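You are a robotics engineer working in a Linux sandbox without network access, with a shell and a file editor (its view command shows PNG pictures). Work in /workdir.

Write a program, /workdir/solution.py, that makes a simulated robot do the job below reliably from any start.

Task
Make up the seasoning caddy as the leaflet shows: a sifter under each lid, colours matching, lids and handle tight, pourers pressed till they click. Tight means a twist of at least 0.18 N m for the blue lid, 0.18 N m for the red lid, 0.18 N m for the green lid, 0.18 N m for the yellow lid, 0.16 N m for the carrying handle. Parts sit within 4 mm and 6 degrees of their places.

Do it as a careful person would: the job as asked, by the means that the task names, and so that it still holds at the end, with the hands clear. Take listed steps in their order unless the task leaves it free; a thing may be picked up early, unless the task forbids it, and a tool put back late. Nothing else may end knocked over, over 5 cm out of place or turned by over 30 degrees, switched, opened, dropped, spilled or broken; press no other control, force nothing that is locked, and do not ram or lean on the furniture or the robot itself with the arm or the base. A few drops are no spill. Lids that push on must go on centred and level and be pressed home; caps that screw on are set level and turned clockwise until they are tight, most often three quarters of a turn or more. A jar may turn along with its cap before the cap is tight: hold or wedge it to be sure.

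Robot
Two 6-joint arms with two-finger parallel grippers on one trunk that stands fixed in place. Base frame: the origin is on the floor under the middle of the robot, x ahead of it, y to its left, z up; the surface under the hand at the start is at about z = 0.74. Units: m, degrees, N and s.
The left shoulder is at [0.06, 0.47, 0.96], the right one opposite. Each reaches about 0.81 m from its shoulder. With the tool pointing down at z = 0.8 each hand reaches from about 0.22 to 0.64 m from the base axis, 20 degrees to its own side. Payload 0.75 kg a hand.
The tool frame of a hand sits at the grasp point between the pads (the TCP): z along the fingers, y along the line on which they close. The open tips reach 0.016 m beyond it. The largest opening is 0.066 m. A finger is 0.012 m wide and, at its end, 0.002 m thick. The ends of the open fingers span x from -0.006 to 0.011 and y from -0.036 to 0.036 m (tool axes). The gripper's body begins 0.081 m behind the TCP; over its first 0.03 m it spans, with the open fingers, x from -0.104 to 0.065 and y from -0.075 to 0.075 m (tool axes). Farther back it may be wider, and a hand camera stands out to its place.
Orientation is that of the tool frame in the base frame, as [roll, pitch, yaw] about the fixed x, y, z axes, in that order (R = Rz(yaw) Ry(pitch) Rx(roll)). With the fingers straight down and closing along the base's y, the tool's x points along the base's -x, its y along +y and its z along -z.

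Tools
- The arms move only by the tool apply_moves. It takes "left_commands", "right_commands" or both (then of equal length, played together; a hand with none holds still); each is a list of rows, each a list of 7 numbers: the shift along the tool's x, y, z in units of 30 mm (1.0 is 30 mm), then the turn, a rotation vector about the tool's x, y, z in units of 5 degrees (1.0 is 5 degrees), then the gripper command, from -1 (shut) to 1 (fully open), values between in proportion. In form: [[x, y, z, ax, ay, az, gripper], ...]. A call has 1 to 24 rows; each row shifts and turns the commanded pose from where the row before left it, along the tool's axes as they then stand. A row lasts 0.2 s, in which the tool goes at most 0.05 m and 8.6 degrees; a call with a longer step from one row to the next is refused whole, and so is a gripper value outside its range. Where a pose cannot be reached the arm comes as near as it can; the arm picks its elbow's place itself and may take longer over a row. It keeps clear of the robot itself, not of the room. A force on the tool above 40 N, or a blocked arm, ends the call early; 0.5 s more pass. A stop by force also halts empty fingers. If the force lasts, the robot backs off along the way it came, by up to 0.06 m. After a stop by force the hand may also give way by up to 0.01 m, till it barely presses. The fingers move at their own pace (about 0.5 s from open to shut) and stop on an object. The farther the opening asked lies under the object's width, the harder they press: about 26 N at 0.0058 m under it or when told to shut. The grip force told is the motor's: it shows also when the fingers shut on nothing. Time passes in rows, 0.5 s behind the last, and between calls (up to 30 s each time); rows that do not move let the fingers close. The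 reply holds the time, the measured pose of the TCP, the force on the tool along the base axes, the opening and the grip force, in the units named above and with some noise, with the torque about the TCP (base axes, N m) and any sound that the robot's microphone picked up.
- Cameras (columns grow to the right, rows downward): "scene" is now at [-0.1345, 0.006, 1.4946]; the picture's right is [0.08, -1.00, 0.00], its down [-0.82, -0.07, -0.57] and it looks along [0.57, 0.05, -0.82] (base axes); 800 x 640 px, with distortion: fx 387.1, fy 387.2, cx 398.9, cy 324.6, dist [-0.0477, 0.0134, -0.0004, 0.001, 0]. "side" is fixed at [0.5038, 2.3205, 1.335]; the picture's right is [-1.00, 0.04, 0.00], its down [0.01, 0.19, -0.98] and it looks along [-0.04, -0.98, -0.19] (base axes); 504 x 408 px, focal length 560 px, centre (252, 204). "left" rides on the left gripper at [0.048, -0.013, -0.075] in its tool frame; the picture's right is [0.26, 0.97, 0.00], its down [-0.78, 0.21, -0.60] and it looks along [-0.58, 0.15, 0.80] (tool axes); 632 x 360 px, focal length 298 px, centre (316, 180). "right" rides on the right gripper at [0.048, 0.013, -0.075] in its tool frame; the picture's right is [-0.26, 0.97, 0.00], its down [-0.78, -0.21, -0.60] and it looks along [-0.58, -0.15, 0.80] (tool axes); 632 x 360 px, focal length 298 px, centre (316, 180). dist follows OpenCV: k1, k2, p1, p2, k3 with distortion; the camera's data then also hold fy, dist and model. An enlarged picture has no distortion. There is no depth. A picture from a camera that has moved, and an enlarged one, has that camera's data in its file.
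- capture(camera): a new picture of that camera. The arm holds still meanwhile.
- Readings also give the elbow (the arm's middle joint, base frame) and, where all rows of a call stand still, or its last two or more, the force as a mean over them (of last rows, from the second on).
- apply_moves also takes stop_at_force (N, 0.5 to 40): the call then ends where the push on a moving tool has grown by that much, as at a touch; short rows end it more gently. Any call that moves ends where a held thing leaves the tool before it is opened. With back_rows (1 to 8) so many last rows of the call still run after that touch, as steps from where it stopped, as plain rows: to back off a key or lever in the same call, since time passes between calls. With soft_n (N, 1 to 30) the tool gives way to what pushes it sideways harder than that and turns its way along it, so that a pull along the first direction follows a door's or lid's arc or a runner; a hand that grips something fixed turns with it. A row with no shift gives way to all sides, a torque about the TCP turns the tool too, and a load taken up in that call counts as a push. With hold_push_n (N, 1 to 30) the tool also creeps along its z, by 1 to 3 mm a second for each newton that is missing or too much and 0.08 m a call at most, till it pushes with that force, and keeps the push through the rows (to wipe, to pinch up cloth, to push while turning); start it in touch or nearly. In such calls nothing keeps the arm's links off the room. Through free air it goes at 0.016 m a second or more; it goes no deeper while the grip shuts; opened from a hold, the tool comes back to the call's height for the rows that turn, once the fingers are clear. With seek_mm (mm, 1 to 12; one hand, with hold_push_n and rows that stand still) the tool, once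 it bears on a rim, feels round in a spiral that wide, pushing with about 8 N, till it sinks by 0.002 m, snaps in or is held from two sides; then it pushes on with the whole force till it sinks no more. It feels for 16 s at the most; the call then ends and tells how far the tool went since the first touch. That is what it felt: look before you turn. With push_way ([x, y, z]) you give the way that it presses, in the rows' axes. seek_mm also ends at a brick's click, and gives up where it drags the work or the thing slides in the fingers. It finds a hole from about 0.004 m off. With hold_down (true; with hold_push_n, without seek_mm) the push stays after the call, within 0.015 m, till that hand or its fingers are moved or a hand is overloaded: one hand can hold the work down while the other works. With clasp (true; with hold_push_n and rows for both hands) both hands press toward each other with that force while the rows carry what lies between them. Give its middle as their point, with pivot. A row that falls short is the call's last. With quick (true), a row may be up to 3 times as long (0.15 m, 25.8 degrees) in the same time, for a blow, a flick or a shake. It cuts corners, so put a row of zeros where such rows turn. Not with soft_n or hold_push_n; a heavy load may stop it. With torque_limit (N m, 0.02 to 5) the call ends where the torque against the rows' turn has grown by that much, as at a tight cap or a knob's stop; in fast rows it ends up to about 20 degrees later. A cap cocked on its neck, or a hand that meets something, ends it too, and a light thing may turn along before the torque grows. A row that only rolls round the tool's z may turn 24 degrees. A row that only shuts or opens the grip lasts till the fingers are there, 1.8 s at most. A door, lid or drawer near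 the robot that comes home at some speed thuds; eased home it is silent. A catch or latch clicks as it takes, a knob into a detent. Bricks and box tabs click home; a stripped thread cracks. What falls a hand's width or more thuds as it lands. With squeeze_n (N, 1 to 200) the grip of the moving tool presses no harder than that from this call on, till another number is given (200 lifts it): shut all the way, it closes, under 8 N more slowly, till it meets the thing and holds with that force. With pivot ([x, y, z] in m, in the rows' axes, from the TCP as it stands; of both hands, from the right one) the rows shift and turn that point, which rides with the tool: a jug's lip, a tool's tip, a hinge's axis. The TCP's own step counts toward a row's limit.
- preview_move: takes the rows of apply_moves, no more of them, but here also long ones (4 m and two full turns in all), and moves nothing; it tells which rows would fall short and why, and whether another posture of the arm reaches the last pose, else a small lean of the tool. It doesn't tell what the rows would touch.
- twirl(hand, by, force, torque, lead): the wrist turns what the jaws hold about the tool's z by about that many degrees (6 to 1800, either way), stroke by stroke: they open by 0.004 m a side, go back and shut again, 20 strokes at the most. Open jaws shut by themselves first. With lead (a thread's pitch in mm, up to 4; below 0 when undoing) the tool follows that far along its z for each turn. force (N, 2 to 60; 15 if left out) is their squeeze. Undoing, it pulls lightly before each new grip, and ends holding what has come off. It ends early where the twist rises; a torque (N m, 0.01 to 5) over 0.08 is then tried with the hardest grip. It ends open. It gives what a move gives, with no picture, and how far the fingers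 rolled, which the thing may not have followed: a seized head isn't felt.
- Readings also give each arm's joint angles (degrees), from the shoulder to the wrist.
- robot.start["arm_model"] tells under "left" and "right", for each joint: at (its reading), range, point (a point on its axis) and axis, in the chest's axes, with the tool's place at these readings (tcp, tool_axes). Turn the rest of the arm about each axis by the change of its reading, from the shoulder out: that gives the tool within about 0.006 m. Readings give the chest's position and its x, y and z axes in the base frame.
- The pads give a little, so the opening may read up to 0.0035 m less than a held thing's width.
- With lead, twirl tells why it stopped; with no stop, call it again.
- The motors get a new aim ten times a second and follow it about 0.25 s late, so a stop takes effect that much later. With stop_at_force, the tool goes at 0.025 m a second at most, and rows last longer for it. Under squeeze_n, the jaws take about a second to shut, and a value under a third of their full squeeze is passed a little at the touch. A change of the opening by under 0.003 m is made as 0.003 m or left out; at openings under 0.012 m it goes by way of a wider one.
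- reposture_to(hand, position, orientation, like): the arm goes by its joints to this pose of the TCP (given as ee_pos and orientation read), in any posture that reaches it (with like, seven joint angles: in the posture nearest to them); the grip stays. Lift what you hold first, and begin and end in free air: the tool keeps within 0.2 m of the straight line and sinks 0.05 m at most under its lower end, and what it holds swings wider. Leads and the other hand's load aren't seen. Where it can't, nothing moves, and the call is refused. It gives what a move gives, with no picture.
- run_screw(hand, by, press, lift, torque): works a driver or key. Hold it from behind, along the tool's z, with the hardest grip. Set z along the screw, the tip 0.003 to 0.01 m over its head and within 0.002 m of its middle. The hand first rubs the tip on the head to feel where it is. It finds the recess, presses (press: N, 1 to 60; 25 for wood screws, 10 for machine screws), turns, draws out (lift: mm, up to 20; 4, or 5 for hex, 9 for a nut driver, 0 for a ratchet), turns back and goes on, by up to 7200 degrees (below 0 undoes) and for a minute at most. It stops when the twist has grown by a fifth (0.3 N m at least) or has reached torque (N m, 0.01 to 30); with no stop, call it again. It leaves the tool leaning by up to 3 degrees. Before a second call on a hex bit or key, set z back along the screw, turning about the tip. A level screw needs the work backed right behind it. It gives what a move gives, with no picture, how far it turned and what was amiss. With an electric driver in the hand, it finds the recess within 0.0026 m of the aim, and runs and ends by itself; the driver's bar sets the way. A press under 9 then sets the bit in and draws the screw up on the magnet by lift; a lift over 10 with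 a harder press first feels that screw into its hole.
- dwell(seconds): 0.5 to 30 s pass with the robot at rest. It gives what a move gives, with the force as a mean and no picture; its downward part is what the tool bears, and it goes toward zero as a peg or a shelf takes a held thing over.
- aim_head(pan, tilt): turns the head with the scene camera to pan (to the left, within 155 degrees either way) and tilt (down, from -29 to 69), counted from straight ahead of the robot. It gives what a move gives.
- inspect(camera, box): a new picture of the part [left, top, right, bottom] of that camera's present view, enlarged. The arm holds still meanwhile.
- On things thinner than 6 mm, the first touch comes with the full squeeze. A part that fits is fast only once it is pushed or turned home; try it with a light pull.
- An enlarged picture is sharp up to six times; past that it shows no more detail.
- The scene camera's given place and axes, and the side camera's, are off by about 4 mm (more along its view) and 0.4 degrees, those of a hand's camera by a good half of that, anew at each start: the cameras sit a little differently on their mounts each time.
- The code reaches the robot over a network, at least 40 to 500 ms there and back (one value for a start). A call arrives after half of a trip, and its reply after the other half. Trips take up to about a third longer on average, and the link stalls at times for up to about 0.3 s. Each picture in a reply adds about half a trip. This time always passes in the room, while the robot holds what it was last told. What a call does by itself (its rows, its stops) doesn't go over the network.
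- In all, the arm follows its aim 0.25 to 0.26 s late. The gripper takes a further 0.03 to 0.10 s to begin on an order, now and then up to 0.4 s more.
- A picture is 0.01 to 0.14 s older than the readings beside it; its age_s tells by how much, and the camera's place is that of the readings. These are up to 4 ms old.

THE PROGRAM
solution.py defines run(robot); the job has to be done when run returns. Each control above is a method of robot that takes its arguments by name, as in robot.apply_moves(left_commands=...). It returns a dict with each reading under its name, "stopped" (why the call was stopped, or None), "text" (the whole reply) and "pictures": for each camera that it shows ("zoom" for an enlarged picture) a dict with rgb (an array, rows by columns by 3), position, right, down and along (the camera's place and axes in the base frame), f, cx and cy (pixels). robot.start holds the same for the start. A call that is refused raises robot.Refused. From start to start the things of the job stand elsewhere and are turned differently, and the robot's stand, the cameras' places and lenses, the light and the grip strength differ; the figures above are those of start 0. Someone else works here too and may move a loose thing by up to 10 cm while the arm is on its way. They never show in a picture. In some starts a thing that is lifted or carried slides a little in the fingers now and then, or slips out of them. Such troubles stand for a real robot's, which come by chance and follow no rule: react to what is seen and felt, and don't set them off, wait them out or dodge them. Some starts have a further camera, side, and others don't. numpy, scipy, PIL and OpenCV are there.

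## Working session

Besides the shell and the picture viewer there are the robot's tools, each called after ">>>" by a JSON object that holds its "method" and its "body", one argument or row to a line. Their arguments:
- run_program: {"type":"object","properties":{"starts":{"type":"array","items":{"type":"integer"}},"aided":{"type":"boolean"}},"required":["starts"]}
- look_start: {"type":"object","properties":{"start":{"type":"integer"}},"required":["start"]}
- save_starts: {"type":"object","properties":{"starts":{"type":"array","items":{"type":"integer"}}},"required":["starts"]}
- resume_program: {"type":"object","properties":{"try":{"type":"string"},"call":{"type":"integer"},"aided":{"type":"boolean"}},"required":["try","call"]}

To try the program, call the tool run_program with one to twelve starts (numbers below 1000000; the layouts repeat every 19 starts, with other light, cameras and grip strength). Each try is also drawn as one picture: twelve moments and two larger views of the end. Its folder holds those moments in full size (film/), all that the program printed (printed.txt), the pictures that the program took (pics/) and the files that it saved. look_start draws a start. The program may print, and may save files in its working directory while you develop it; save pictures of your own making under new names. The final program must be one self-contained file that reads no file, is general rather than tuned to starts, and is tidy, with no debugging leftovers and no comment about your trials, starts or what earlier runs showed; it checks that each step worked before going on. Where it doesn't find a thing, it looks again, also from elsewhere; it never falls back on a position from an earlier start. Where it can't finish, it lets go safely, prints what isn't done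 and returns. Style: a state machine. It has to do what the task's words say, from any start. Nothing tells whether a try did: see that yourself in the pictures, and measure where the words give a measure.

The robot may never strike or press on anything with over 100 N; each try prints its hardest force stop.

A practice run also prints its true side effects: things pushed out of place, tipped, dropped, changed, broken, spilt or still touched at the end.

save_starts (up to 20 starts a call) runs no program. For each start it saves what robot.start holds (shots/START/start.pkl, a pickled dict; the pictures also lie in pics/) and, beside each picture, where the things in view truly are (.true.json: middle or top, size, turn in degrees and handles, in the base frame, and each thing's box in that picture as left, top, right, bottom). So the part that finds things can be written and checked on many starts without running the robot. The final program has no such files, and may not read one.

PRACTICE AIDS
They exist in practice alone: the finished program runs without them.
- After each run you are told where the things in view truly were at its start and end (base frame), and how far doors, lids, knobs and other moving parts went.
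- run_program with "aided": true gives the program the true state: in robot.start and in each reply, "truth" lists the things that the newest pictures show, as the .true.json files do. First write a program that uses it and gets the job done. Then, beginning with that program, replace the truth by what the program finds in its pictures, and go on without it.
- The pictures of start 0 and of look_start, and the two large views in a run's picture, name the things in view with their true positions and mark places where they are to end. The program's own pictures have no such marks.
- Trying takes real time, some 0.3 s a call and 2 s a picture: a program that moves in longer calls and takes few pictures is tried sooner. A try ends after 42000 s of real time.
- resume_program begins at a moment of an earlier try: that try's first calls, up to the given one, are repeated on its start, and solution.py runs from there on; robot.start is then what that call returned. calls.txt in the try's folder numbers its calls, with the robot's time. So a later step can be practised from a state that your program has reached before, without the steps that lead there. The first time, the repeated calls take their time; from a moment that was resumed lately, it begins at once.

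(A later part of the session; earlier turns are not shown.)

```bash
cd /workdir && cat src/60_plan.py
```

```text
# ---------------------------------------------------------------- planning

# How a part is gripped: at which heights along it, how far the fingertips reach past its axis there,
# and at which angles in degrees between the fingers and that axis. The best choices come first.
Grip = namedtuple("Grip", "heights overlap angles")
GRIPS = {
    "jar": Grip((0.043,), 0.008, (20, 30, 40, 10, 0)),
    "cruet": Grip((0.062,), 0.008, (20, 30, 40, 10, 0)),
    "holder": Grip((0.045,), 0.008, (20, 30, 40, 10, 0)),
    "sifter": Grip((0.007,), 0.0035, (0, 10, 20, 30, 40, -20, -35)),
    "lid": Grip((0.014, 0.0175), 0.008, (0, 10, 20, 30, 40, -20, -35)),
    "pourer": Grip((0.016,), 0.005, (30, 45, 20, 55, 65, 75, 90, -45, -55, -65)),
    "handle": Grip((0.133,), 0.008, (-70, -60, -80, -90, -100, 0, 10)),
}
# Further grips that serve to move a part to another spot.
RELAY_GRIPS = GRIPS | {
    "pourer": GRIPS["pourer"]._replace(angles=(*GRIPS["pourer"].angles, 105, 120, -105, -120)),
    "handle": Grip((0.09, 0.11, 0.06, 0.035), 0.004, (90, 75, 105, 60, 120, -90, -75, -105, -60, -120)),
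}
# A fallen part is gripped near its middle if there is room, at whatever angle lets the hand turn it up again.
ANY_ANGLE = (45, 30, 60, 15, -45, -30, -60, 75, 90, -75, 105, -105, 120, -120, 135, -135, 150, -150, 180)
FALLEN_GRIPS = {
    "jar": Grip((0.037, 0.022, 0.01), 0.006, ANY_ANGLE),
    "cruet": Grip((0.045, 0.064, 0.025), 0.006, ANY_ANGLE),
    "holder": Grip((0.033, 0.048, 0.015), 0.006, ANY_ANGLE),
    "lid": Grip((0.012,), 0.006, ANY_ANGLE),
    "sifter": Grip((0.007, 0.003), 0.002, ANY_ANGLE),
}
JAR_HOLD = Grip((0.027, 0.024), 0.007, (50, 57, 64))
TURNS = {"lid": Grip((0.014,), 0.008, (0, 10, 20, 30)), "handle": Grip((0.134,), 0.008, (0, 10, 20))}
PRESS = Grip((0.022,), 0.0, (0, 10, 20, 30))
TIGHTEN = Grip((0.016, 0.018), 0.007, (20, 30, 40, 50))
# Walls beside the caddy's wells that the fingers can pinch: middle, direction and thickness.
Wall = namedtuple("Wall", "x y yaw width")
WALLS = [Wall(x, -0.038, 90 * DEG, 0.0236) for x in (0.0, -0.072, 0.072)] + [Wall(0.05, 0.0656, 0.0, 0.0188)]
# Where both hands reach all of the caddy: near the robot, lengthwise, its jars toward the right hand.
WORK_POSE, WORK_LEEWAY = np.array([0.38, 0.08, -8 * DEG]), np.array([0.025, 0.025, 6 * DEG])

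# The bearings in which a part may be laid down.
YAWS = np.arange(0, 360, 60) * DEG

Grasp = namedtuple("Grasp", "height overlap angle")
Stance = namedtuple("Stance", "cost hand grasp p R q opening")


def grasps(grip):
    return [Grasp(height, grip.overlap, angle * DEG) for height in grip.heights for angle in grip.angles]


def grasp_point(part, grasp, R):
    """Where the TCP lies when the tool, with the axes R, grips the part so."""
    return part.at(grasp.height) - R @ [FINGER_X, 0, TIP - grasp.overlap]


def clearance(part, stance):
    """How far a hand must rise from a stance for its fingertips to be well over the part."""
    return part.rings()[..., 2].max() + 0.018 - (stance.p + TIP * stance.R[:, 2])[2]


def grasp_axes(part, grasp, spin):
    frame = np.eye(3) if part.upright else rot_z(bearing(part.axis)) @ rot_y(np.pi / 2)
    return between(frame[:, 2], part.axis) @ frame @ hand_axes(spin, grasp.angle)


def strain(q):
    """What speaks against a posture: an arm near its stretch, and a wrist near its limits."""
    limits = np.r_[q[2] - 45 * DEG, q[4] - 22 * DEG, 112 * DEG - q[4], 70 * DEG - abs(q[3]), 140 * DEG - abs(q[5])]
    return np.maximum(-limits, 0) @ [0.15, 0.15, 0.1, 0.02, 0.02] / DEG


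def crowding(relief, points, margins=(0.012, 0.008, 0.006, 0.004, 0.002), costs=(0, 0.3, 0.8, 2, 6)):
    """What speaks against having these points where they are; infinite if they touch something."""
    return next((cost for margin, cost in zip(margins, costs) if relief.clears(points, margin)), np.inf)


def finger_crowding(relief, point, points):
    """The crowding of fingers that grip at a point. Where there is no other way, they may brush a tray's rim."""
    past = relief.past_rim(point, points)
    cost = crowding(relief, points) if past < 0 else np.inf
    if cost == np.inf and -0.006 < past < RIM / 2 and points[:, 2].min() > TRAY_FLOOR + 0.002:
        return 12 + 1000 * past + crowding(relief, np.maximum(points, (-1, -1, Tray.LEVEL + 0.002)))
    return cost


def stance_at(hand, relief, part, grasp, R, rise, near=WRIST_DOWN):
    """The stance in which a hand with the axes R grips a part and can rise straight up; None if it cannot."""
    p, R = hand.placing(part.p, R, part.axis) if hand.held else (grasp_point(part, grasp, R), R)
    q = hand.solve(p, R, near, 2 * DEG)
    top = None if q is None else hand.solve(p + rise * UP, R, q, 0.5 * DEG)
    if top is None:
        return None
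    cost = strain(q) + crowding(relief, hand.body(q) - 0.005 * UP, (0.024, 0.016, 0.01), (0, 0.5, 2))
    cost += 3 * sum(alike(R, axes) for axes in hand.mishaps)
    width = width_at(part, grasp.height)
    best = (np.inf, None)
    for gap, penalty in ((0.016, 0), (0.011, 0.6), (0.007, 2)):
        if cost + penalty < best[0]:
            points = p + fingers(width + gap) @ R.T + 0.001 * UP
            best = min(best, (cost + penalty + finger_crowding(relief, part.at(grasp.height), points), width + gap),
                       key=lambda option: option[0])
    return Stance(best[0], hand, grasp, p, R, q, best[1]) if best[1] else None


def stances(hand, relief, part, grasp, rise, step=10 * DEG):
    """The stances for a grasp all round a part, best first."""
    key, found = (hand, part, grasp, rise, step), []
    if key in relief.stances:
        return relief.stances[key]
    for spin in np.arange(0, 2 * np.pi, step):
        R = grasp_axes(part, grasp, spin)
        # Fingers that close level, or nearly, keep a lying part from rolling away.
        roll = abs(np.arcsin(R[2, 1]))
        stance = roll < 35 * DEG and (part.upright or R[2, 2] < 0) and stance_at(hand, relief, part, grasp, R, rise)
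        if stance:
            found.append(stance._replace(cost=stance.cost + 4 * roll + 0.2 * abs(stance.q[5])))
    return relief.stances.setdefault(key, sorted(found, key=lambda stance: stance.cost))


def awkwardness(grip, grasp):
    """What speaks against a grasp wherever it is made: how far down it stands among the grip's choices."""
    return 0.4 * grip.angles.index(round(grasp.angle / DEG)) + 0.8 * grip.heights.index(grasp.height)


def plan_pick(hands, relief, part, grip):
    """Stances in which to take hold of a part, best first."""
    found = [stance._replace(cost=stance.cost + awkwardness(grip, grasp))
             for hand in hands for grasp in grasps(grip) for stance in stances(hand, relief, part, grasp, 0.04)[:2]]
    return sorted(found, key=lambda stance: stance.cost)


def relay_grip(part):
    return (RELAY_GRIPS | FALLEN_GRIPS if part.fallen else RELAY_GRIPS)[part.kind]


def plan_transfer(hands, relief, part, target, grip):
    """The cost and the pair of stances that best pick a part up and set it down as target; or None."""
    best = (np.inf, None, None)
    for pick in plan_pick(hands, relief, part, grip):
        for place in stances(pick.hand, relief, target, pick.grasp, 0.035)[:4] if pick.cost < best[0] else []:
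            cost = pick.cost + place.cost + 0.2 * norm(place.q - pick.q)
            best = min(best, (cost, pick, place), key=lambda option: option[0])
    return best if best[1] else None


def free_spots(world, relief, part, toward, axes=()):
    """The part set down on bare places, those nearest to a point first; with these axes, or as it usually rests."""
    front = world.edge.p[0] + 0.05
    floor = world.floor(level_grid((front, -0.5), (0.6, 0.7), TABLE, 0.04).reshape(-1, 3))
    floor = floor[floor[:, 2] < TOP]
    rooms = {z: relief.bare_room(z + 0.001) for z in (TABLE, TRAY_FLOOR)}
    for point in floor[np.argsort(norm(floor - at_height(toward, TABLE)))]:
        laid = [part.laid(point, axis) for axis in axes]
        for spot in laid or resting_poses(Part(part.kind, part.colour), point, YAWS):
            core = np.linspace(spot.p, spot.at(spot.height), 8)
            if rooms[point[2]][relief.cells(core)].min() > part.radius + 0.018 and core[:, 0].min() > front - 0.001:
                yield spot


def plan_relay(world, hands, relief, part, target):
    """The cost and the stances of a transfer to a spot from which a hand can seat the part, and that spot; or None.

    A fallen part that cannot be stood up at once is first laid so that it can.
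    If it is upside down, it may first have to be moved to where there is room for that.
    """
    grip = relay_grip(part)
    givers = [hand for hand in hands if plan_pick([hand], relief, part, grip)]
    stages = [((), None), (heading(YAWS), UP), ([-UP], heading(0))]
    for axes, then in stages[:1 + part.fallen + (part.axis[2] < -0.7)]:
        options = []
        for giver in givers:
            toward = np.array([0.38, (giver.shoulder[1] + target.p[1]) / 2])
            for spot in itertools.islice(free_spots(world, relief, part, toward, axes), 30):
                first = plan_transfer([giver], relief, part, spot, grip)
                if then is None:
                    second = first and plan_transfer(hands, relief, spot, target, GRIPS[part.kind])
                else:
                    further = spot.laid(world.floor(spot.mark), then)
                    second = first and plan_transfer([giver], relief, spot, further, grip)
                if second:
                    # Off the trays, there is no rim to stop a laid part from rolling away.
                    may_roll = spot.fallen and world.floor(spot.mark)[2] < TRAY_FLOOR
                    options.append((first[0] + second[0] + 3 * norm(spot.p - part.p) + 4 * may_roll, *first[1:], spot))
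        if options:
            return min(options, key=lambda option: option[0])
    return None


def sweeps(hand, relief, part, grasp, step):
    """Runs of stances in which a hand turns an upright part clockwise, by a step from each to the next."""
    runs = []
    for spin in np.arange(0, -4 * np.pi, -step):
        last = runs[-1][-1].q if runs and runs[-1] else WRIST_DOWN
        stance = stance_at(hand, relief, part, grasp, grasp_axes(part, grasp, spin), 0.025, last)
        if stance and runs and (not runs[-1] or np.abs(stance.q - last).max() < 3 * step):
            runs[-1].append(stance)
        else:
            runs.append([])
    return [run for run in runs if len(run) > 1]


def swept(run):
    """The angle through which a run of stances turns."""
    return sum(norm(rot_vector(b.R @ a.R.T)) for a, b in itertools.pairwise(run))


def plan_stroke(hands, relief, part):
    """The longest easy run of stances that turns a part clockwise; or None."""
    best = (0.0, None)
    for hand, grasp in itertools.product(hands, grasps(TURNS[part.kind])):
        for run in sweeps(hand, relief, part, grasp, 7.5 * DEG):
            worth = (len(run) - 1) / (4 + np.mean([stance.cost for stance in run]))
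            best = max(best, (worth, run), key=lambda option: option[0])
    return best[1]


def gap_between(a, b, opening_a, opening_b):
    """The least distance between two hands in these stances."""
    first, second = (s.hand.points(s.q, opening) for s, opening in ((a, opening_a), (b, opening_b)))
    return cKDTree(first).query(second, distance_upper_bound=0.05)[0].min()


def plan_tightening(hands, relief, jar, lid):
    """A stance that holds a jar, a short run of stances in which the other hand turns its lid, and the cost."""
    best = (np.inf, None, None)
    width = 2 * jar.radius
    for holder, turner in itertools.permutations(hands):
        holds = [stance for grasp in grasps(JAR_HOLD)
                 for stance in stances(holder, relief, jar, grasp, 0.055, 4 * DEG)[:8]]
        runs = [run[k:k + 5] for grasp in grasps(TIGHTEN) if holds
                for run in sweeps(turner, relief, lid, grasp, 5 * DEG) for k in range(len(run) - 4)]
        runs = {(run[0].grasp, round(run[0].q[5], 3)): run for run in runs}.values()
        pairs = [(hold.cost + awkwardness(JAR_HOLD, hold.grasp) + awkwardness(TIGHTEN, run[0].grasp)
                  + np.mean([stance.cost for stance in run]), hold, run) for hold in holds for run in runs]
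        for cost, hold, run in sorted(pairs, key=lambda pair: pair[0]):
            if cost >= best[0]:
                break
            if unit(hold.R[:2, 2]) @ unit(run[2].R[:2, 2]) < -0.7:
                gap = min(gap_between(hold, stance, width, stance.opening) for stance in run[::2])
                cost += 400 * max(0.015 - gap, 0) if gap > 0.0065 else np.inf
                best = min(best, (cost, hold, run), key=lambda option: option[0])
    return best if best[1] else None


def raised(hand, q, z):
    """Joint readings with the TCP lifted to this height, drawn toward the shoulder as far as that needs."""
    p, R = hand.pose(q)
    outward = heading(q[0])
    options = (hand.solve(at_height(p, z) - back * outward, R, q) for back in np.arange(0, 0.2, 0.005))
    return q if z <= p[2] else next((found for found in options if found is not None), None)


def viewpoint(relief, stance, point, height):
    """Joint readings at least this high over a stance from which the camera sees a point well; or None.

    If need be, the hand leans less than in the stance, and is drawn back toward the shoulder.
    """
    hand, lean = stance.hand, rot_vector(between(-UP, stance.R[:, 2]))
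    heights = height + np.arange(0, 0.12, 0.012)
    for back, less, z, share in itertools.product((0, 0.015, 0.03, 0.05), (0, 0.4, 0.8), heights, (1.0, 0.6, 0.0)):
        p, R = stance.p + z * UP, rot(-less * lean) @ stance.R
        # The point is to show midway between the fingers, and not beyond their tips.
        x, y, _ = (point - p) @ R
        shift = np.linalg.lstsq(R[:2, :2].T, [share * max(x + 0.008, 0), y], rcond=0.2)[0]
        q = hand.solve(p + np.r_[shift, 0] - back * heading(stance.q[0]), R, stance.q)
        if q is not None and hand.frames(q, point) and relief.clears(hand.points(q, OPEN), 0.008, 0.008):
            return q
    return None


def plan_lookouts(world, hand, aside):
    """Spots all over a hand's half of the table, each with joint readings from which its camera sees it aslant.

    As far as the arm allows, the line of sight is turned by the angle aside from the way to the spot.
    """
    relief, (lens, axes) = Relief(world), hand.mount()
    for y, x in itertools.product(-hand.side * np.array([0.0, 0.2, 0.4, 0.6]), (0.32, 0.56)):
        spot = np.array([x, y + world.caddy.p[1] / 2, TABLE])
        for way, tilt in itertools.product(aside + np.array([0, -40, 40, -80, 80, -120, 120]) * DEG, (10 * DEG, 0)):
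            R = hand_axes(bearing(spot - hand.shoulder) + way, tilt)
            q = hand.solve(spot - 0.34 * R @ axes @ unit([0, -0.15, 1]) - R @ lens, R, margin=5 * DEG)
            if q is not None and relief.clears(hand.points(q, OPEN), 0.03, 0.03):
                yield spot, q
                break


def plan_route(hand, relief, start, end, opening, others):
    """Joint readings to pass, up, across and down, clear of things and of the other hand's points; or None."""
    tree = cKDTree(others)

    def gap(points):
        return tree.query(points, distance_upper_bound=0.05)[0].min()

    def passable(a, b, margin, above, least_gap, tilt):
        count = int(max(norm(hand.pose(a)[0] - hand.pose(b)[0]) / 0.012, np.abs(a - b).max() / (5 * DEG))) + 2
        for q in np.linspace(a, b, count)[1:-1]:
            points = hand.points(q, opening)
            if not relief.clears(points, margin, above) or gap(points) < least_gap:
                return False
            if hand.held and hand.held.kind in ("jar", "cruet", "holder") and not hand.held.fallen:
                if hand.carried(hand.pose(q)).axis[2] < np.cos(tilt):
                    return False
        return True

    apart = min(0.0375, *(gap(hand.points(q, opening)) for q in (start, end)))
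    low, high = sorted(hand.pose(q)[0][2] for q in (start, end))
    # Where there is no other way, the hand may brush something as it rises, pass nearer to the other hand,
    # and tilt an open vessel further.
    leeways = (0.0, 0.8 * apart, 14 * DEG), (0.05, 0.6 * apart, 40 * DEG)
    for (dip, *limits), z in itertools.product(leeways, np.arange(low, max(high, 1.1), 0.025)):
        a, b = raised(hand, start, z), raised(hand, end, z)
        if a is not None and b is not None and passable(a, b, 0.016, 0.015, *limits):
            if passable(start, a, 0.002, -dip, *limits) and passable(b, end, 0.002, 0.0, *limits):
                return [start, a, b, end]
    return None


def work_cost(world, x, y, yaw):
    """What speaks against working on the caddy at these poses: distance from WORK_POSE, and overhang."""
    off = np.stack([x - WORK_POSE[0], y - WORK_POSE[1], wrap(yaw - WORK_POSE[2])], -1) / WORK_LEEWAY
    front = x - np.abs(np.cos(yaw)) * Caddy.HALF[0] - np.abs(np.sin(yaw)) * Caddy.HALF[1]
    return np.sum(off * off, -1) + (np.maximum(world.edge.p[0] - front, 0) / 0.025) ** 4


def plan_slide(world):
    """Poses through which the caddy slides to where it is best worked on; None if it stands well enough."""
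    here = world.caddy.state
    if work_cost(world, *here) < 1.5:
        return None
    steps = np.array([0.01, 0.01, 5 * DEG])
    counts = np.array([41, 41, 72])
    index = np.indices(counts).reshape(3, -1).T
    poses = here + (index - counts // 2) * steps
    corners = box(*zip(-Caddy.HALF, Caddy.HALF), (0, 0), 1)
    rim = np.array([*(row[0] for row in rectangle_edges(Caddy.HALF, 0.015)), *corners])
    relief = Relief(world, caddy=False)
    bare = relief.bare_room(TABLE + 0.002)
    room = np.empty(len(poses))
    for k, yaw in enumerate(poses[:counts[2], 2]):
        room[k::counts[2]] = bare[relief.cells(poses[k::counts[2], None] + rim @ rot_z(yaw).T)].min(1)
    room = np.minimum(room, poses[:, 0] - world.edge.p[0] - 0.06)
    toll = 1 + 8 * np.exp(-np.maximum(room, -0.01) / 0.005)
    start = np.ravel_multi_index(counts // 2, counts)
    usable = room >= min(0.003, room[start] - 0.002)
    links = []
    for move in itertools.product((-1, 0, 1), repeat=3):
        a = np.nonzero(usable)[0]
        to = index[a] + move
        b = np.ravel_multi_index(to.T, counts, mode=("clip", "clip", "wrap"))
        keep = usable[b] & (a != b)
        links.append(((toll[a] + toll[b])[keep] * norm(move * steps * [1, 1, 0.13]), a[keep], b[keep]))
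    length, a, b = (np.concatenate(column) for column in zip(*links))
    graph = csr_matrix((length, (a, b)), (len(poses),) * 2)
    way, before = csgraph.dijkstra(graph, indices=start, return_predecessors=True)
    cost = work_cost(world, *poses.T) + 200 * np.maximum(0.02 - room, 0)
    goal = np.argmin(cost + 3 * way)
    if cost[start] < cost[goal] + 1.5:
        return None
    path = [goal]
    while path[-1] != start:
        path.append(before[path[-1]])
    path = poses[path[::-1]]
    path[:, 2] = np.unwrap(path[:, 2])
    path[1:-1] = (path[:-2] + path[1:-1] + path[2:]) / 3
    return [Caddy(*pose) for pose in path]


def pinch_pose(caddy, wall, flip, angle):
    R = hand_axes(caddy.yaw + wall.yaw + flip, angle)
    return caddy.at(wall.x, wall.y, -0.003) - R @ [FINGER_X, 0, TIP - 0.0055], R


def plan_pinch(world, hands, path):
    """The hand and the pinch that take the caddy farthest along a path, and how many of its poses that is."""
    around, loaded = Relief(world, caddy=False), Relief(world)
    best = (0.0, None, None, 0)
    for hand, wall, flip, angle in itertools.product(hands, WALLS, (0, np.pi), np.array([0, 12, 24, 36]) * DEG):
        qs = []
        for caddy in path:
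            p, R = pinch_pose(caddy, wall, flip, angle)
            q = hand.solve(p, R, qs[-1] if qs else WRIST_DOWN, 2 * DEG)
            if q is None or hand.solve(p + 0.04 * UP, R, q) is None or not around.clears(hand.body(q), 0.016, 0.008):
                break
            qs.append(q)
        far_enough = len(qs) > min(3, len(path) - 1)
        if far_enough and loaded.clears(hand.points(qs[0], wall.width + 0.016) + 0.012 * UP, 0.004):
            worth = len(qs) / (4 + 50 * np.hypot(wall.x, wall.y) + 3 * angle + np.mean([strain(q) for q in qs]))
            best = max(best, (worth, hand, (wall, flip, angle), len(qs)), key=lambda option: option[0])
    return best[1:]
```

```bash
cd /workdir && cat src/50_hand.py src/55_world.py
```

```text
# ---------------------------------------------------------------- hands

def box(xs, ys, zs, step=0.012):
    """Points that fill the faces of a box."""
    axes = [np.linspace(a, b, int(np.ceil((b - a) / step)) + 1) for a, b in (xs, ys, zs)]
    points = np.array(list(itertools.product(*axes)))
    return points[np.any((points == points.min(0)) | (points == points.max(0)), 1)]


TIP = 0.016
FINGER_X = 0.0025
# A finger's sections from its tip up: height over the tip, half its width, and where its two faces lie.
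FINGER = np.array([[0.0, 0.0052, 0.0, 0.002], [0.052, 0.0215, 0.0045, 0.019], [0.063, 0.031, 0.0055, 0.023],
                   [0.095, 0.024, 0.008, 0.023]])
BODY = np.vstack([box((-0.024, 0.024), (-0.076, 0.076), (-0.104, -0.077)),
                  box((-0.035, 0.03), (-0.032, 0.032), (-0.23, -0.104)),
                  box((-0.037, 0.027), (-0.024, 0.024), (-0.014, 0.014)) @ rot_y(-27 * DEG) + [-0.072, 0, -0.126],
                  box((0.024, 0.066), (-0.026, 0.026), (-0.097, -0.071))])
# How far the parts that sit less firmly in the fingers are apt to slide along and across their axes, and to turn.
SLIDES = {"pourer": (0.004, 0.003, 4 * DEG), "handle": (0.004, 0.003, 4 * DEG), "lid": (0.004, 0.0012, 10 * DEG)}


def finger_points(opening, side):
    """Points on the edges and faces of one finger, in the tool frame."""
    heights = np.r_[np.arange(0, 0.03, 0.003), np.arange(0.03, FINGER[-1, 0], 0.008)]
    half, *faces = (np.interp(heights, FINGER[:, 0], FINGER[:, k]) for k in (1, 2, 3))
    return np.vstack([np.stack([FINGER_X + x * half, side * (opening / 2 + face), TIP - heights], 1)
                      for x in (-1, 0, 1) for face in faces])


@functools.cache
def fingers(opening):
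    return np.vstack([finger_points(opening, 1), finger_points(opening, -1)])


class Hand(Arm):
    """An arm with its camera."""

    def __init__(self, robot, name):
        super().__init__(robot, name)
        self.gain = None
        self.sightings = []
        self.held = self.grasp = None
        self.mishaps = []
        self.picture_offset = self.pose_in(robot.start["pictures"][name])[0] - chain(self.q)[0]
        self.rest = self.solve(np.array([0.22, -0.66 * self.side, 1.05]), hand_axes(-50 * DEG * self.side))

    def body(self, q):
        """Points on the gripper's body and under the forearm, at these joint readings."""
        p, R = self.pose(q)
        joints = self.shoulder + chain(q)[2]
        return np.vstack([p + BODY @ R.T, np.linspace(joints[2], p - TOOL * R[:, 2], 20) - 0.05 * UP])

    def points(self, q, opening):
        """Points on the whole hand and on what it holds."""
        p, R = self.pose(q)
        load = self.held.rings(0.012).reshape(-1, 3) if self.held else np.zeros((0, 3))
        return np.vstack([self.body(q), p + np.vstack([fingers(opening), load]) @ R.T])

    # -- camera

    def pose_in(self, picture):
        """The tool's pose from the shoulder, as the motors told it when the picture was taken."""
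        view = View(picture)
        R = view.R @ self.lens_axes.T
        return view.p - R @ self.lens - self.shoulder, R

    def look(self):
        picture = self.robot.capture(camera=self.name)["pictures"][self.name]
        p, R = self.pose_in(picture)
        q = inverse(p - self.picture_offset, R, self.q)
        self.q = self.q if q is None else q
        if self.gain is None:
            self.gain = ROOM_GREY / np.percentile(picture["rgb"].reshape(-1, 3), 60, axis=0)
        view = View(picture, self.camera(), self.gain)
        self.hide_fingers(view)
        return view

    def hide_fingers(self, view):
        p, R = self.pose()
        for side in (1, -1):
            points = finger_points(self.width + 0.002, side)
            view.hide(p + points[points[:, 2] > -0.03] @ R.T, 2)
            view.hide(p + points[(points[:, 2] < -0.02) & (points[:, 2] > -0.06)] @ R.T, 2)

    def hide_in(self, view):
        p, R = self.pose()
        self.hide_fingers(view)
        view.hide(p + BODY[BODY[:, 2] > -0.15] @ R.T, 4)

    def frames(self, q, point):
        """Whether a point lies well inside the camera's picture at these joint readings."""
        place, axes = self.camera(q)
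        ray = (point - place) @ axes
        return bool(np.all(np.abs(ray[:2]) < ray[2] * np.array([0.8, 0.45])))

    def sighting_poses(self, caddy, count):
        """Joint readings from which the camera sees the caddy, as unlike one another as can be."""
        random = np.random.default_rng(0)
        corners = caddy.place(np.array([[x, y, 0] for x in (-0.11, 0.11) for y in (-0.05, 0.05)]))
        lens, axes = self.mount()
        body = BODY[::7]
        toward = bearing(caddy.p - self.shoulder)
        options = []
        for _ in range(6000):
            way, tilt, roll = random.uniform([-1.5, -10 * DEG, -1.6], [1.5, 35 * DEG, 1.6])
            R = hand_axes(toward + way, tilt) @ rot_z(roll)
            sight = unit((R @ axes) @ [*random.uniform([-0.35, -0.25], [0.35, 0.1]), 1])
            p = caddy.p - random.uniform(0.24, 0.42) * sight - R @ lens
            points = p + body @ R.T
            if p[2] < 0.92 or p[2] > 1.08 or p[0] < 0.25 or points[:, 0].max() > caddy.p[0] + 0.08:
                continue
            q = self.solve(p, R, margin=8 * DEG)
            if q is not None and abs(q[3]) < 60 * DEG:
                def rays(c):
                    place, turn = self.camera(q, c)
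                    return (unit(corners - place) @ turn).ravel()
                c = self.calibration
                options.append((q, np.stack([rays(c + step) - rays(c) for step in np.diag(CALIBRATION_SPREAD)], 1)))
                if len(options) == 120:
                    break
        info, chosen = 1e-6 * np.eye(len(CALIBRATION_SPREAD)), []
        for _ in range(min(count, len(options))):
            q, J = options.pop(int(np.argmax([np.linalg.slogdet(info + J.T @ J)[1] for _, J in options])))
            info += J.T @ J
            chosen.append(q)
        tour = [self.q]
        while chosen:
            tour.append(chosen.pop(int(np.argmin([np.abs(q - tour[-1]).max() for q in chosen]))))
        return tour[1:]

    def sight(self, caddy):
        """Adds a view of the caddy, whose place is known, to the calibration. False if it is not made out."""
        view = self.look()
        for _ in range(1 if self.sightings else 2):
            seen = search_caddy(view, caddy.p, 0.08, caddy.yaw + np.arange(-12, 13, 2) * DEG)
            if not self.sightings:
                self.gain = BAMBOO / seen.colour(view)
                view.rgb = view.raw * np.float32(self.gain)
        view = view.moved(np.r_[0, 0, caddy.yaw - seen.yaw, caddy.p - seen.p], seen.p)
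        view, edges, share = register(view, caddy)
        if share < 0.75 or len(edges[0]) < 120:
            return False
        self.sightings.append((self.q, view, edges))
        self.refit()
        return True

    def calibrate(self, caddy):
        """Looks at the caddy, whose place is known, from several poses, and goes back to rest."""
        self.sightings = []
        for q in self.sighting_poses(caddy, 8):
            self.swing(q)
            self.sight(caddy)
        self.swing(self.rest)
        if len(self.sightings) < 6 or self.refit() > 0.6:
            raise Trouble(f"the {self.name} hand's views of the caddy do not agree")
        self.gain = BAMBOO / np.median([caddy.colour(view) for _, view, _ in self.sightings], 0)
        self.sightings = []

    def refit(self):
        """Fits the calibration to all sightings. Returns the scatter that is left, in pixels."""
        def residual(c):
            data = []
            for q, view, edges in self.sightings:
                view.p, view.R = self.camera(q, c)
                data.append(misfit(view, *edges))
            return np.concatenate(data), 3 * c / CALIBRATION_SPREAD
        self.calibration = gauss_newton(residual, self.calibration, 3)
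        return residual(self.calibration)[0].std()

    # -- moves

    def run(self, qs, **options):
        """Follows these joint readings to their end."""
        if qs is None:
            raise Trouble(f"the {self.name} hand cannot reach")
        stopped = qs and self.follow(qs, **options)
        if stopped:
            raise Trouble(f"the {self.name} hand was stopped: {stopped}")

    def move(self, p, R=None, step=0.03, **options):
        qs = self.line(p, R, step)
        self.run(qs and [self.sparing_waist(q, self.working_point(self.pose(q))) for q in qs], **options)

    def settle(self, p, R):
        """Moves to a pose near by, and again while the joints come to rest too far from it."""
        for slack in (1.0, 1.2, 1.5, 2.0, 2.0):
            self.move(p, R, step=0.012)
            off = self.working_point(self.pose()) - self.working_point((p, R))
            if norm(off[:2]) < 0.0008 * slack and abs(off[2]) < 0.0015 * slack:
                break

    def working_point(self, pose):
        return self.carried(pose).p if self.held else pose[0]

    def parked(self):
        return np.abs(self.q - self.rest).max() < 5 * DEG

    def rise(self, height):
        """Goes straight up by this height, or as much of it as the arm reaches."""
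        for share in (1.0, 0.75, 0.5, 0.25):
            qs = self.line(self.pose()[0] + share * height * UP)
            if qs:
                return self.run(qs)

    def ease(self):
        """Stops pushing and twisting, where it stands."""
        self.follow([self.q], free=False)

    def close_on(self, width, **options):
        """Shuts the fingers, and checks that they have met something of this width."""
        self.grip(0.0, **options)
        if not width - 0.0045 < self.width < width + 0.002:
            raise Trouble(f"the {self.name} fingers stopped at {1000 * self.width:.1f} mm, not {1000 * width:.1f}")

    def release(self, opening):
        self.held = None
        self.grip(opening)

    def twist(self):
        """The clockwise torque that the wrist's roll puts on an upright axis, the joint's friction included."""
        axis = self.pose()[1][:, 2]
        return self.torque @ axis / axis[2]

    def stroke(self, run, cap, push, limit):
        """Goes back to the first of a run of stances, grips a cap, turns it through them and lets go.

        With a limit, it turns by some 20 degrees at a time, till the twist has twice been over that.
        Returns how often it was.
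        """
        grasp = run[0].grasp
        qs = self.path([(grasp_point(cap, grasp, stance.R), stance.R) for stance in run], run[0].q)
        self.run(qs and qs[:np.argmin(norm(qs - self.q))][::-1])
        self.settle(*self.pose(qs[0]))
        self.close_on(width_at(cap, grasp.height))
        over = 0
        for rows in np.array_split(qs[1:], max(1, round(swept(run) / (20 * DEG))) if limit else 1):
            self.run(list(rows), force=-push * UP, free=False)
            over += bool(limit and self.twist() > limit)
            if over == 2:
                break
        self.ease()
        self.release(run[0].opening)
        return over

    def withdraw(self):
        """Stops pushing, lets go of all but a part that it carries, and rises."""
        self.ease()
        if not self.held and self.opening < self.width + 0.002:
            self.grip(min(self.width + 0.012, OPEN))
        self.rise(0.05 if self.held else 0.08)

    # -- what it holds

    def take(self, part, grasp):
        """Closes the fingers on a part; they draw it to the middle between them."""
        self.close_on(width_at(part, grasp.height))
        held = part.into(*self.pose())
        self.held = held.posed(held.at(grasp.height) * [1, 0, 1], held.axis * [1, 0, 1], grasp.height)
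        self.grasp = grasp

    def carried(self, pose=None):
        """The held part, where it is with the tool at this pose."""
        return self.held.out_of(*(pose or self.pose()))

    def has_load(self):
        return self.width > width_at(self.held, self.grasp.height) - 0.008

    def check_load(self):
        if not self.has_load():
            raise Trouble(f"the {self.held} has left the {self.name} hand")

    def see_load(self, view):
        """Finds out from a view how the held part now lies in the fingers. False if it has slid or turned in them."""
        self.check_load()
        (p, R), last, height = self.pose(), self.carried(), self.grasp.height
        across = np.cross(last.axis, R[:, 1])
        spread = SLIDES.get(last.kind, (0.004, 0.0012, 2 * DEG))
        lean = R * [DEG, min(spread[2] - DEG, 3 * DEG), DEG]

        def toll(shifts, turn):
            """How much plainer the part must show for such a slide to be believed."""
            off = np.hypot(np.hypot(shifts @ last.axis / spread[0], shifts @ across / spread[1]), turn / spread[2])
            return 0.02 * off + 0.08 * np.clip(off - 0.4, 0, 0.6)

        def fitted(start):
            return fit_part(view, start, R * [0.0015, 0.0007, 0.0015], lean, (0.002, 0.001, 0.001))

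        shifts = level_grid((-0.018, -0.009), (0.0091, 0.0091), 0, 0.0015).reshape(-1, 3) @ [last.axis, across, 0 * UP]
        turns = np.arange(-30, 31, 3) * DEG
        poses = [last.turned(rot(turn * R[:, 1]), height) for turn in turns]
        scores = np.array([pose.contrast(view, shifts, 0.0012, 2) - toll(shifts, turn)
                           for pose, turn in zip(poses, turns)])
        starts = [last]
        for _ in range(4):
            k, j = np.unravel_index(scores.argmax(), scores.shape)
            starts.append(poses[k].shifted(shifts[j]))
            scores[np.ix_(np.abs(turns - turns[k]) < 4 * DEG, norm(shifts - shifts[j]) < 0.003)] = -1
        part = max(map(fitted, starts), key=lambda fit: fit.clarity(view) - toll(fit.at(height) - last.at(height),
                                                                                 angle_between(fit.axis, last.axis)))
        if part.kind == "handle":
            # Its long shaft may also sway toward one of the fingers.
            sways = {sway: part.turned(rot(sway * across), height) for sway in np.arange(-8, 8.1, 0.5) * DEG}
            part = fitted(sways[max(sways, key=lambda sway: sways[sway].plainness(view) - 0.3 * abs(sway))])
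        if part.clarity(view) < FAINT:
            raise Trouble(f"the {self.held} is not made out in the {self.name} hand")
        self.held = part.into(p, R)
        return norm(part.at(height) - last.at(height)) < 0.004 and angle_between(part.axis, last.axis) < 4 * DEG

    def placing(self, foot, near, axis=UP):
        """The tool pose nearest to the axes `near` that puts the held part's foot there, along this axis."""
        R = between(near @ self.held.axis, axis) @ near
        return foot - R @ self.held.p, R


# ---------------------------------------------------------------- the table as last seen

SPICES = ("blue", "red", "green", "yellow")
SAUCES = ("black", "orange")
# Each part with its site on the caddy, in the leaflet's order.
ASSEMBLY = ([(Part("jar", c), c) for c in SPICES] + [(Part("sifter", "white"), c) for c in SPICES]
            + [(Part("lid", c), c) for c in SPICES] + [(Part("cruet", c), c) for c in SAUCES]
            + [(Part("pourer", c), c) for c in SAUCES]
            + [(Part("holder", "steel"), "steel"), (Part("handle", "wood"), "stud")])
# The height of a part's foot over the wells' floors where it enters its seat, rests in it, and is home.
Seat = namedtuple("Seat", "entry rest home")
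SEATS = {
    "jar": Seat(WELL_DEPTH, 0.0, 0.0),
    "cruet": Seat(WELL_DEPTH, 0.0, 0.0),
    "holder": Seat(WELL_DEPTH, 0.0, 0.0),
    "sifter": Seat(0.070, 0.064, 0.064),
    "lid": Seat(0.074, 0.060, 0.0536),
    "pourer": Seat(0.104, 0.0965, 0.0956),
    "handle": Seat(0.030, 0.020, 0.015),
}
SLEEVE = (0.097, 0.069)
# The plate that the arms stand on.
PLATE_FRONT, PLATE_TOP = 0.19, 0.836


def step_name(part, site):
    return f"sifter on the {site} jar" if part.kind == "sifter" else str(part)


class World:
    """What stands on the table: the boards, the loose parts, and the parts on the caddy."""

    def __init__(self, caddy):
        self.caddy = caddy
        self.leaflet = self.edge = None
        self.trays = {}
        self.loose, self.doubtful = [], []
        self.fitted = {}

    @property
    def missing(self):
        """The parts whose place is not known."""
        wanted, found = (Counter((part.kind, part.colour) for part in parts)
                         for parts in ([part for part, _ in ASSEMBLY], self.parts()))
        return [Part(*key) for key in (wanted - found).elements()]

    def fit(self, part, site):
        self.fitted[part.kind, site] = part.into(self.caddy.p, self.caddy.R)

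    def on_caddy(self, kind, site):
        return self.fitted[kind, site].out_of(self.caddy.p, self.caddy.R)

    def stack(self, site):
        """The parts at a site, from the lowest up."""
        return [self.on_caddy(kind, at) for kind, at in self.fitted if at == site]

    def align(self, site, point):
        """Notes that the parts at a site stand on the upright line through a point."""
        for part in self.stack(site):
            self.fit(part.posed(at_height(point, part.p[2])), site)

    def seat(self, part, site, height):
        """A part upright over its seat, with its foot at this height over the wells' floors."""
        point, under = self.caddy.site(site, height), [other for other in self.stack(site) if other.kind != part.kind]
        return part.posed(at_height(under[0].p, point[2]) if under else point)

    def sleeve(self):
        return Part("sleeve", "steel", at_height(self.trays["right"].at(*SLEEVE), TRAY_FLOOR))

    def parts(self):
        return self.loose + [self.on_caddy(*key) for key in self.fitted]

    def before(self, part, eye):
        """The parts beside this one that lie nearer to an eye."""
        beside = [other for other in self.parts() if norm((other.middle - part.middle)[:2]) > 0.015]
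        return [other for other in beside if norm(other.middle - eye) < norm(part.middle - eye)]

    def floor(self, points):
        """The points of the table, a tray or the caddy's top that lie straight under these."""
        points = np.array(points, float)
        points[..., 2] = TABLE
        for board, z in [*((tray, TRAY_FLOOR) for tray in self.trays.values()), (self.caddy, TOP)]:
            points[board.outside(points) < 0, 2] = z
        return points

    def floor_round(self, point, reach):
        return self.floor(level_grid(point[:2] - reach, point[:2] + reach, TABLE, 0.003).reshape(-1, 3))


def disc(size):
    y, x = np.ogrid[-size:size + 1, -size:size + 1]
    return np.uint8(x * x + y * y <= size * size + 1)


class Relief:
    """The heights of all that stands on the table, on a grid; and the stances found among them so far."""

    CELL, LOW = 0.002, np.array([0.0, -0.9])
    GRID = level_grid(LOW, (1.0, 0.9), TABLE, CELL)

    def __init__(self, world, without=(), caddy=True):
        heights = np.where(self.GRID[..., 0] < PLATE_FRONT, PLATE_TOP, TABLE).astype(np.float32)
        self.trays = list(world.trays.values())
        for tray in self.trays:
            outside = tray.outside(self.GRID)
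            heights[outside < 0] = Tray.LEVEL
            heights[outside < -RIM - 0.001] = TRAY_FLOOR
        behind, aside = np.moveaxis(world.leaflet.local(self.GRID)[..., :2], -1, 0)
        slope = np.minimum((behind + 0.006) / LEAFLET_SLOPE[0], Leaflet.LENGTH) * LEAFLET_SLOPE[2]
        heights = np.maximum(heights, np.float32(TABLE + slope * (np.abs(aside) < Leaflet.WIDTH / 2 + 0.005)))
        parts = [world.sleeve()] + [part for part in world.loose if part not in without]
        if caddy:
            heights[world.caddy.outside(self.GRID) < 0] = TOP
            parts += [world.on_caddy(*key) for key in world.fitted if key not in without]
            parts.append(Part("stud", "steel", world.caddy.site("stud", WELL_DEPTH)))
        slices = [np.vstack(pair) for part in parts for pair in itertools.pairwise(part.rings(0.006, 24))]
        layer = np.zeros_like(heights)
        for points in sorted(slices, key=lambda points: points[:, 2].max()):
            hull = cv2.convexHull(np.int32(np.rint((points[:, 1::-1] - self.LOW[::-1]) / self.CELL)))
            cv2.fillConvexPoly(layer, hull, points[:, 2].max())
        self.grown = {0: np.maximum(heights, layer)}
        self.stances = {}

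    def pare(self, point, depth):
        """Pares the things round a point by this depth, so that fingers may be planned to nudge them aside."""
        pared = cv2.erode(self.grown[0], disc(round(depth / self.CELL)))
        self.grown = {0: np.where(norm((self.GRID - point)[..., :2]) < 0.07, pared, self.grown[0])}
        self.stances = {}

    def cells(self, points):
        index = np.rint((points[..., :2] - self.LOW) / self.CELL).astype(int)
        return tuple(np.clip(index[..., k], 0, self.GRID.shape[k] - 1) for k in (0, 1))

    def under(self, points, margin):
        """The height of the tallest thing within a margin of each point, seen from above."""
        size = round(margin / self.CELL)
        if size not in self.grown:
            self.grown[size] = cv2.dilate(self.grown[0], disc(size))
        return self.grown[size][self.cells(points)]

    def clears(self, points, margin, above=0.001):
        return bool(np.all(points[..., 2] > self.under(points, margin) + above))

    def past_rim(self, point, points):
        """How far the low ones among these points reach past the middle of a tray's rim, seen from a point."""
        low = points[points[:, 2] < Tray.LEVEL + 0.002]
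        return max(np.max((tray.outside(low) + RIM / 2) * -np.sign(tray.outside(point)), initial=-1.0)
                   for tray in self.trays)

    def bare_room(self, height):
        """For each cell, how far off the nearest thing higher than this is; below zero inside one."""
        bare = np.uint8(self.grown[0] <= height)
        outside, inside = (cv2.distanceTransform(cells, cv2.DIST_L2, 5) for cells in (bare, 1 - bare))
        return self.CELL * (outside - inside)
```

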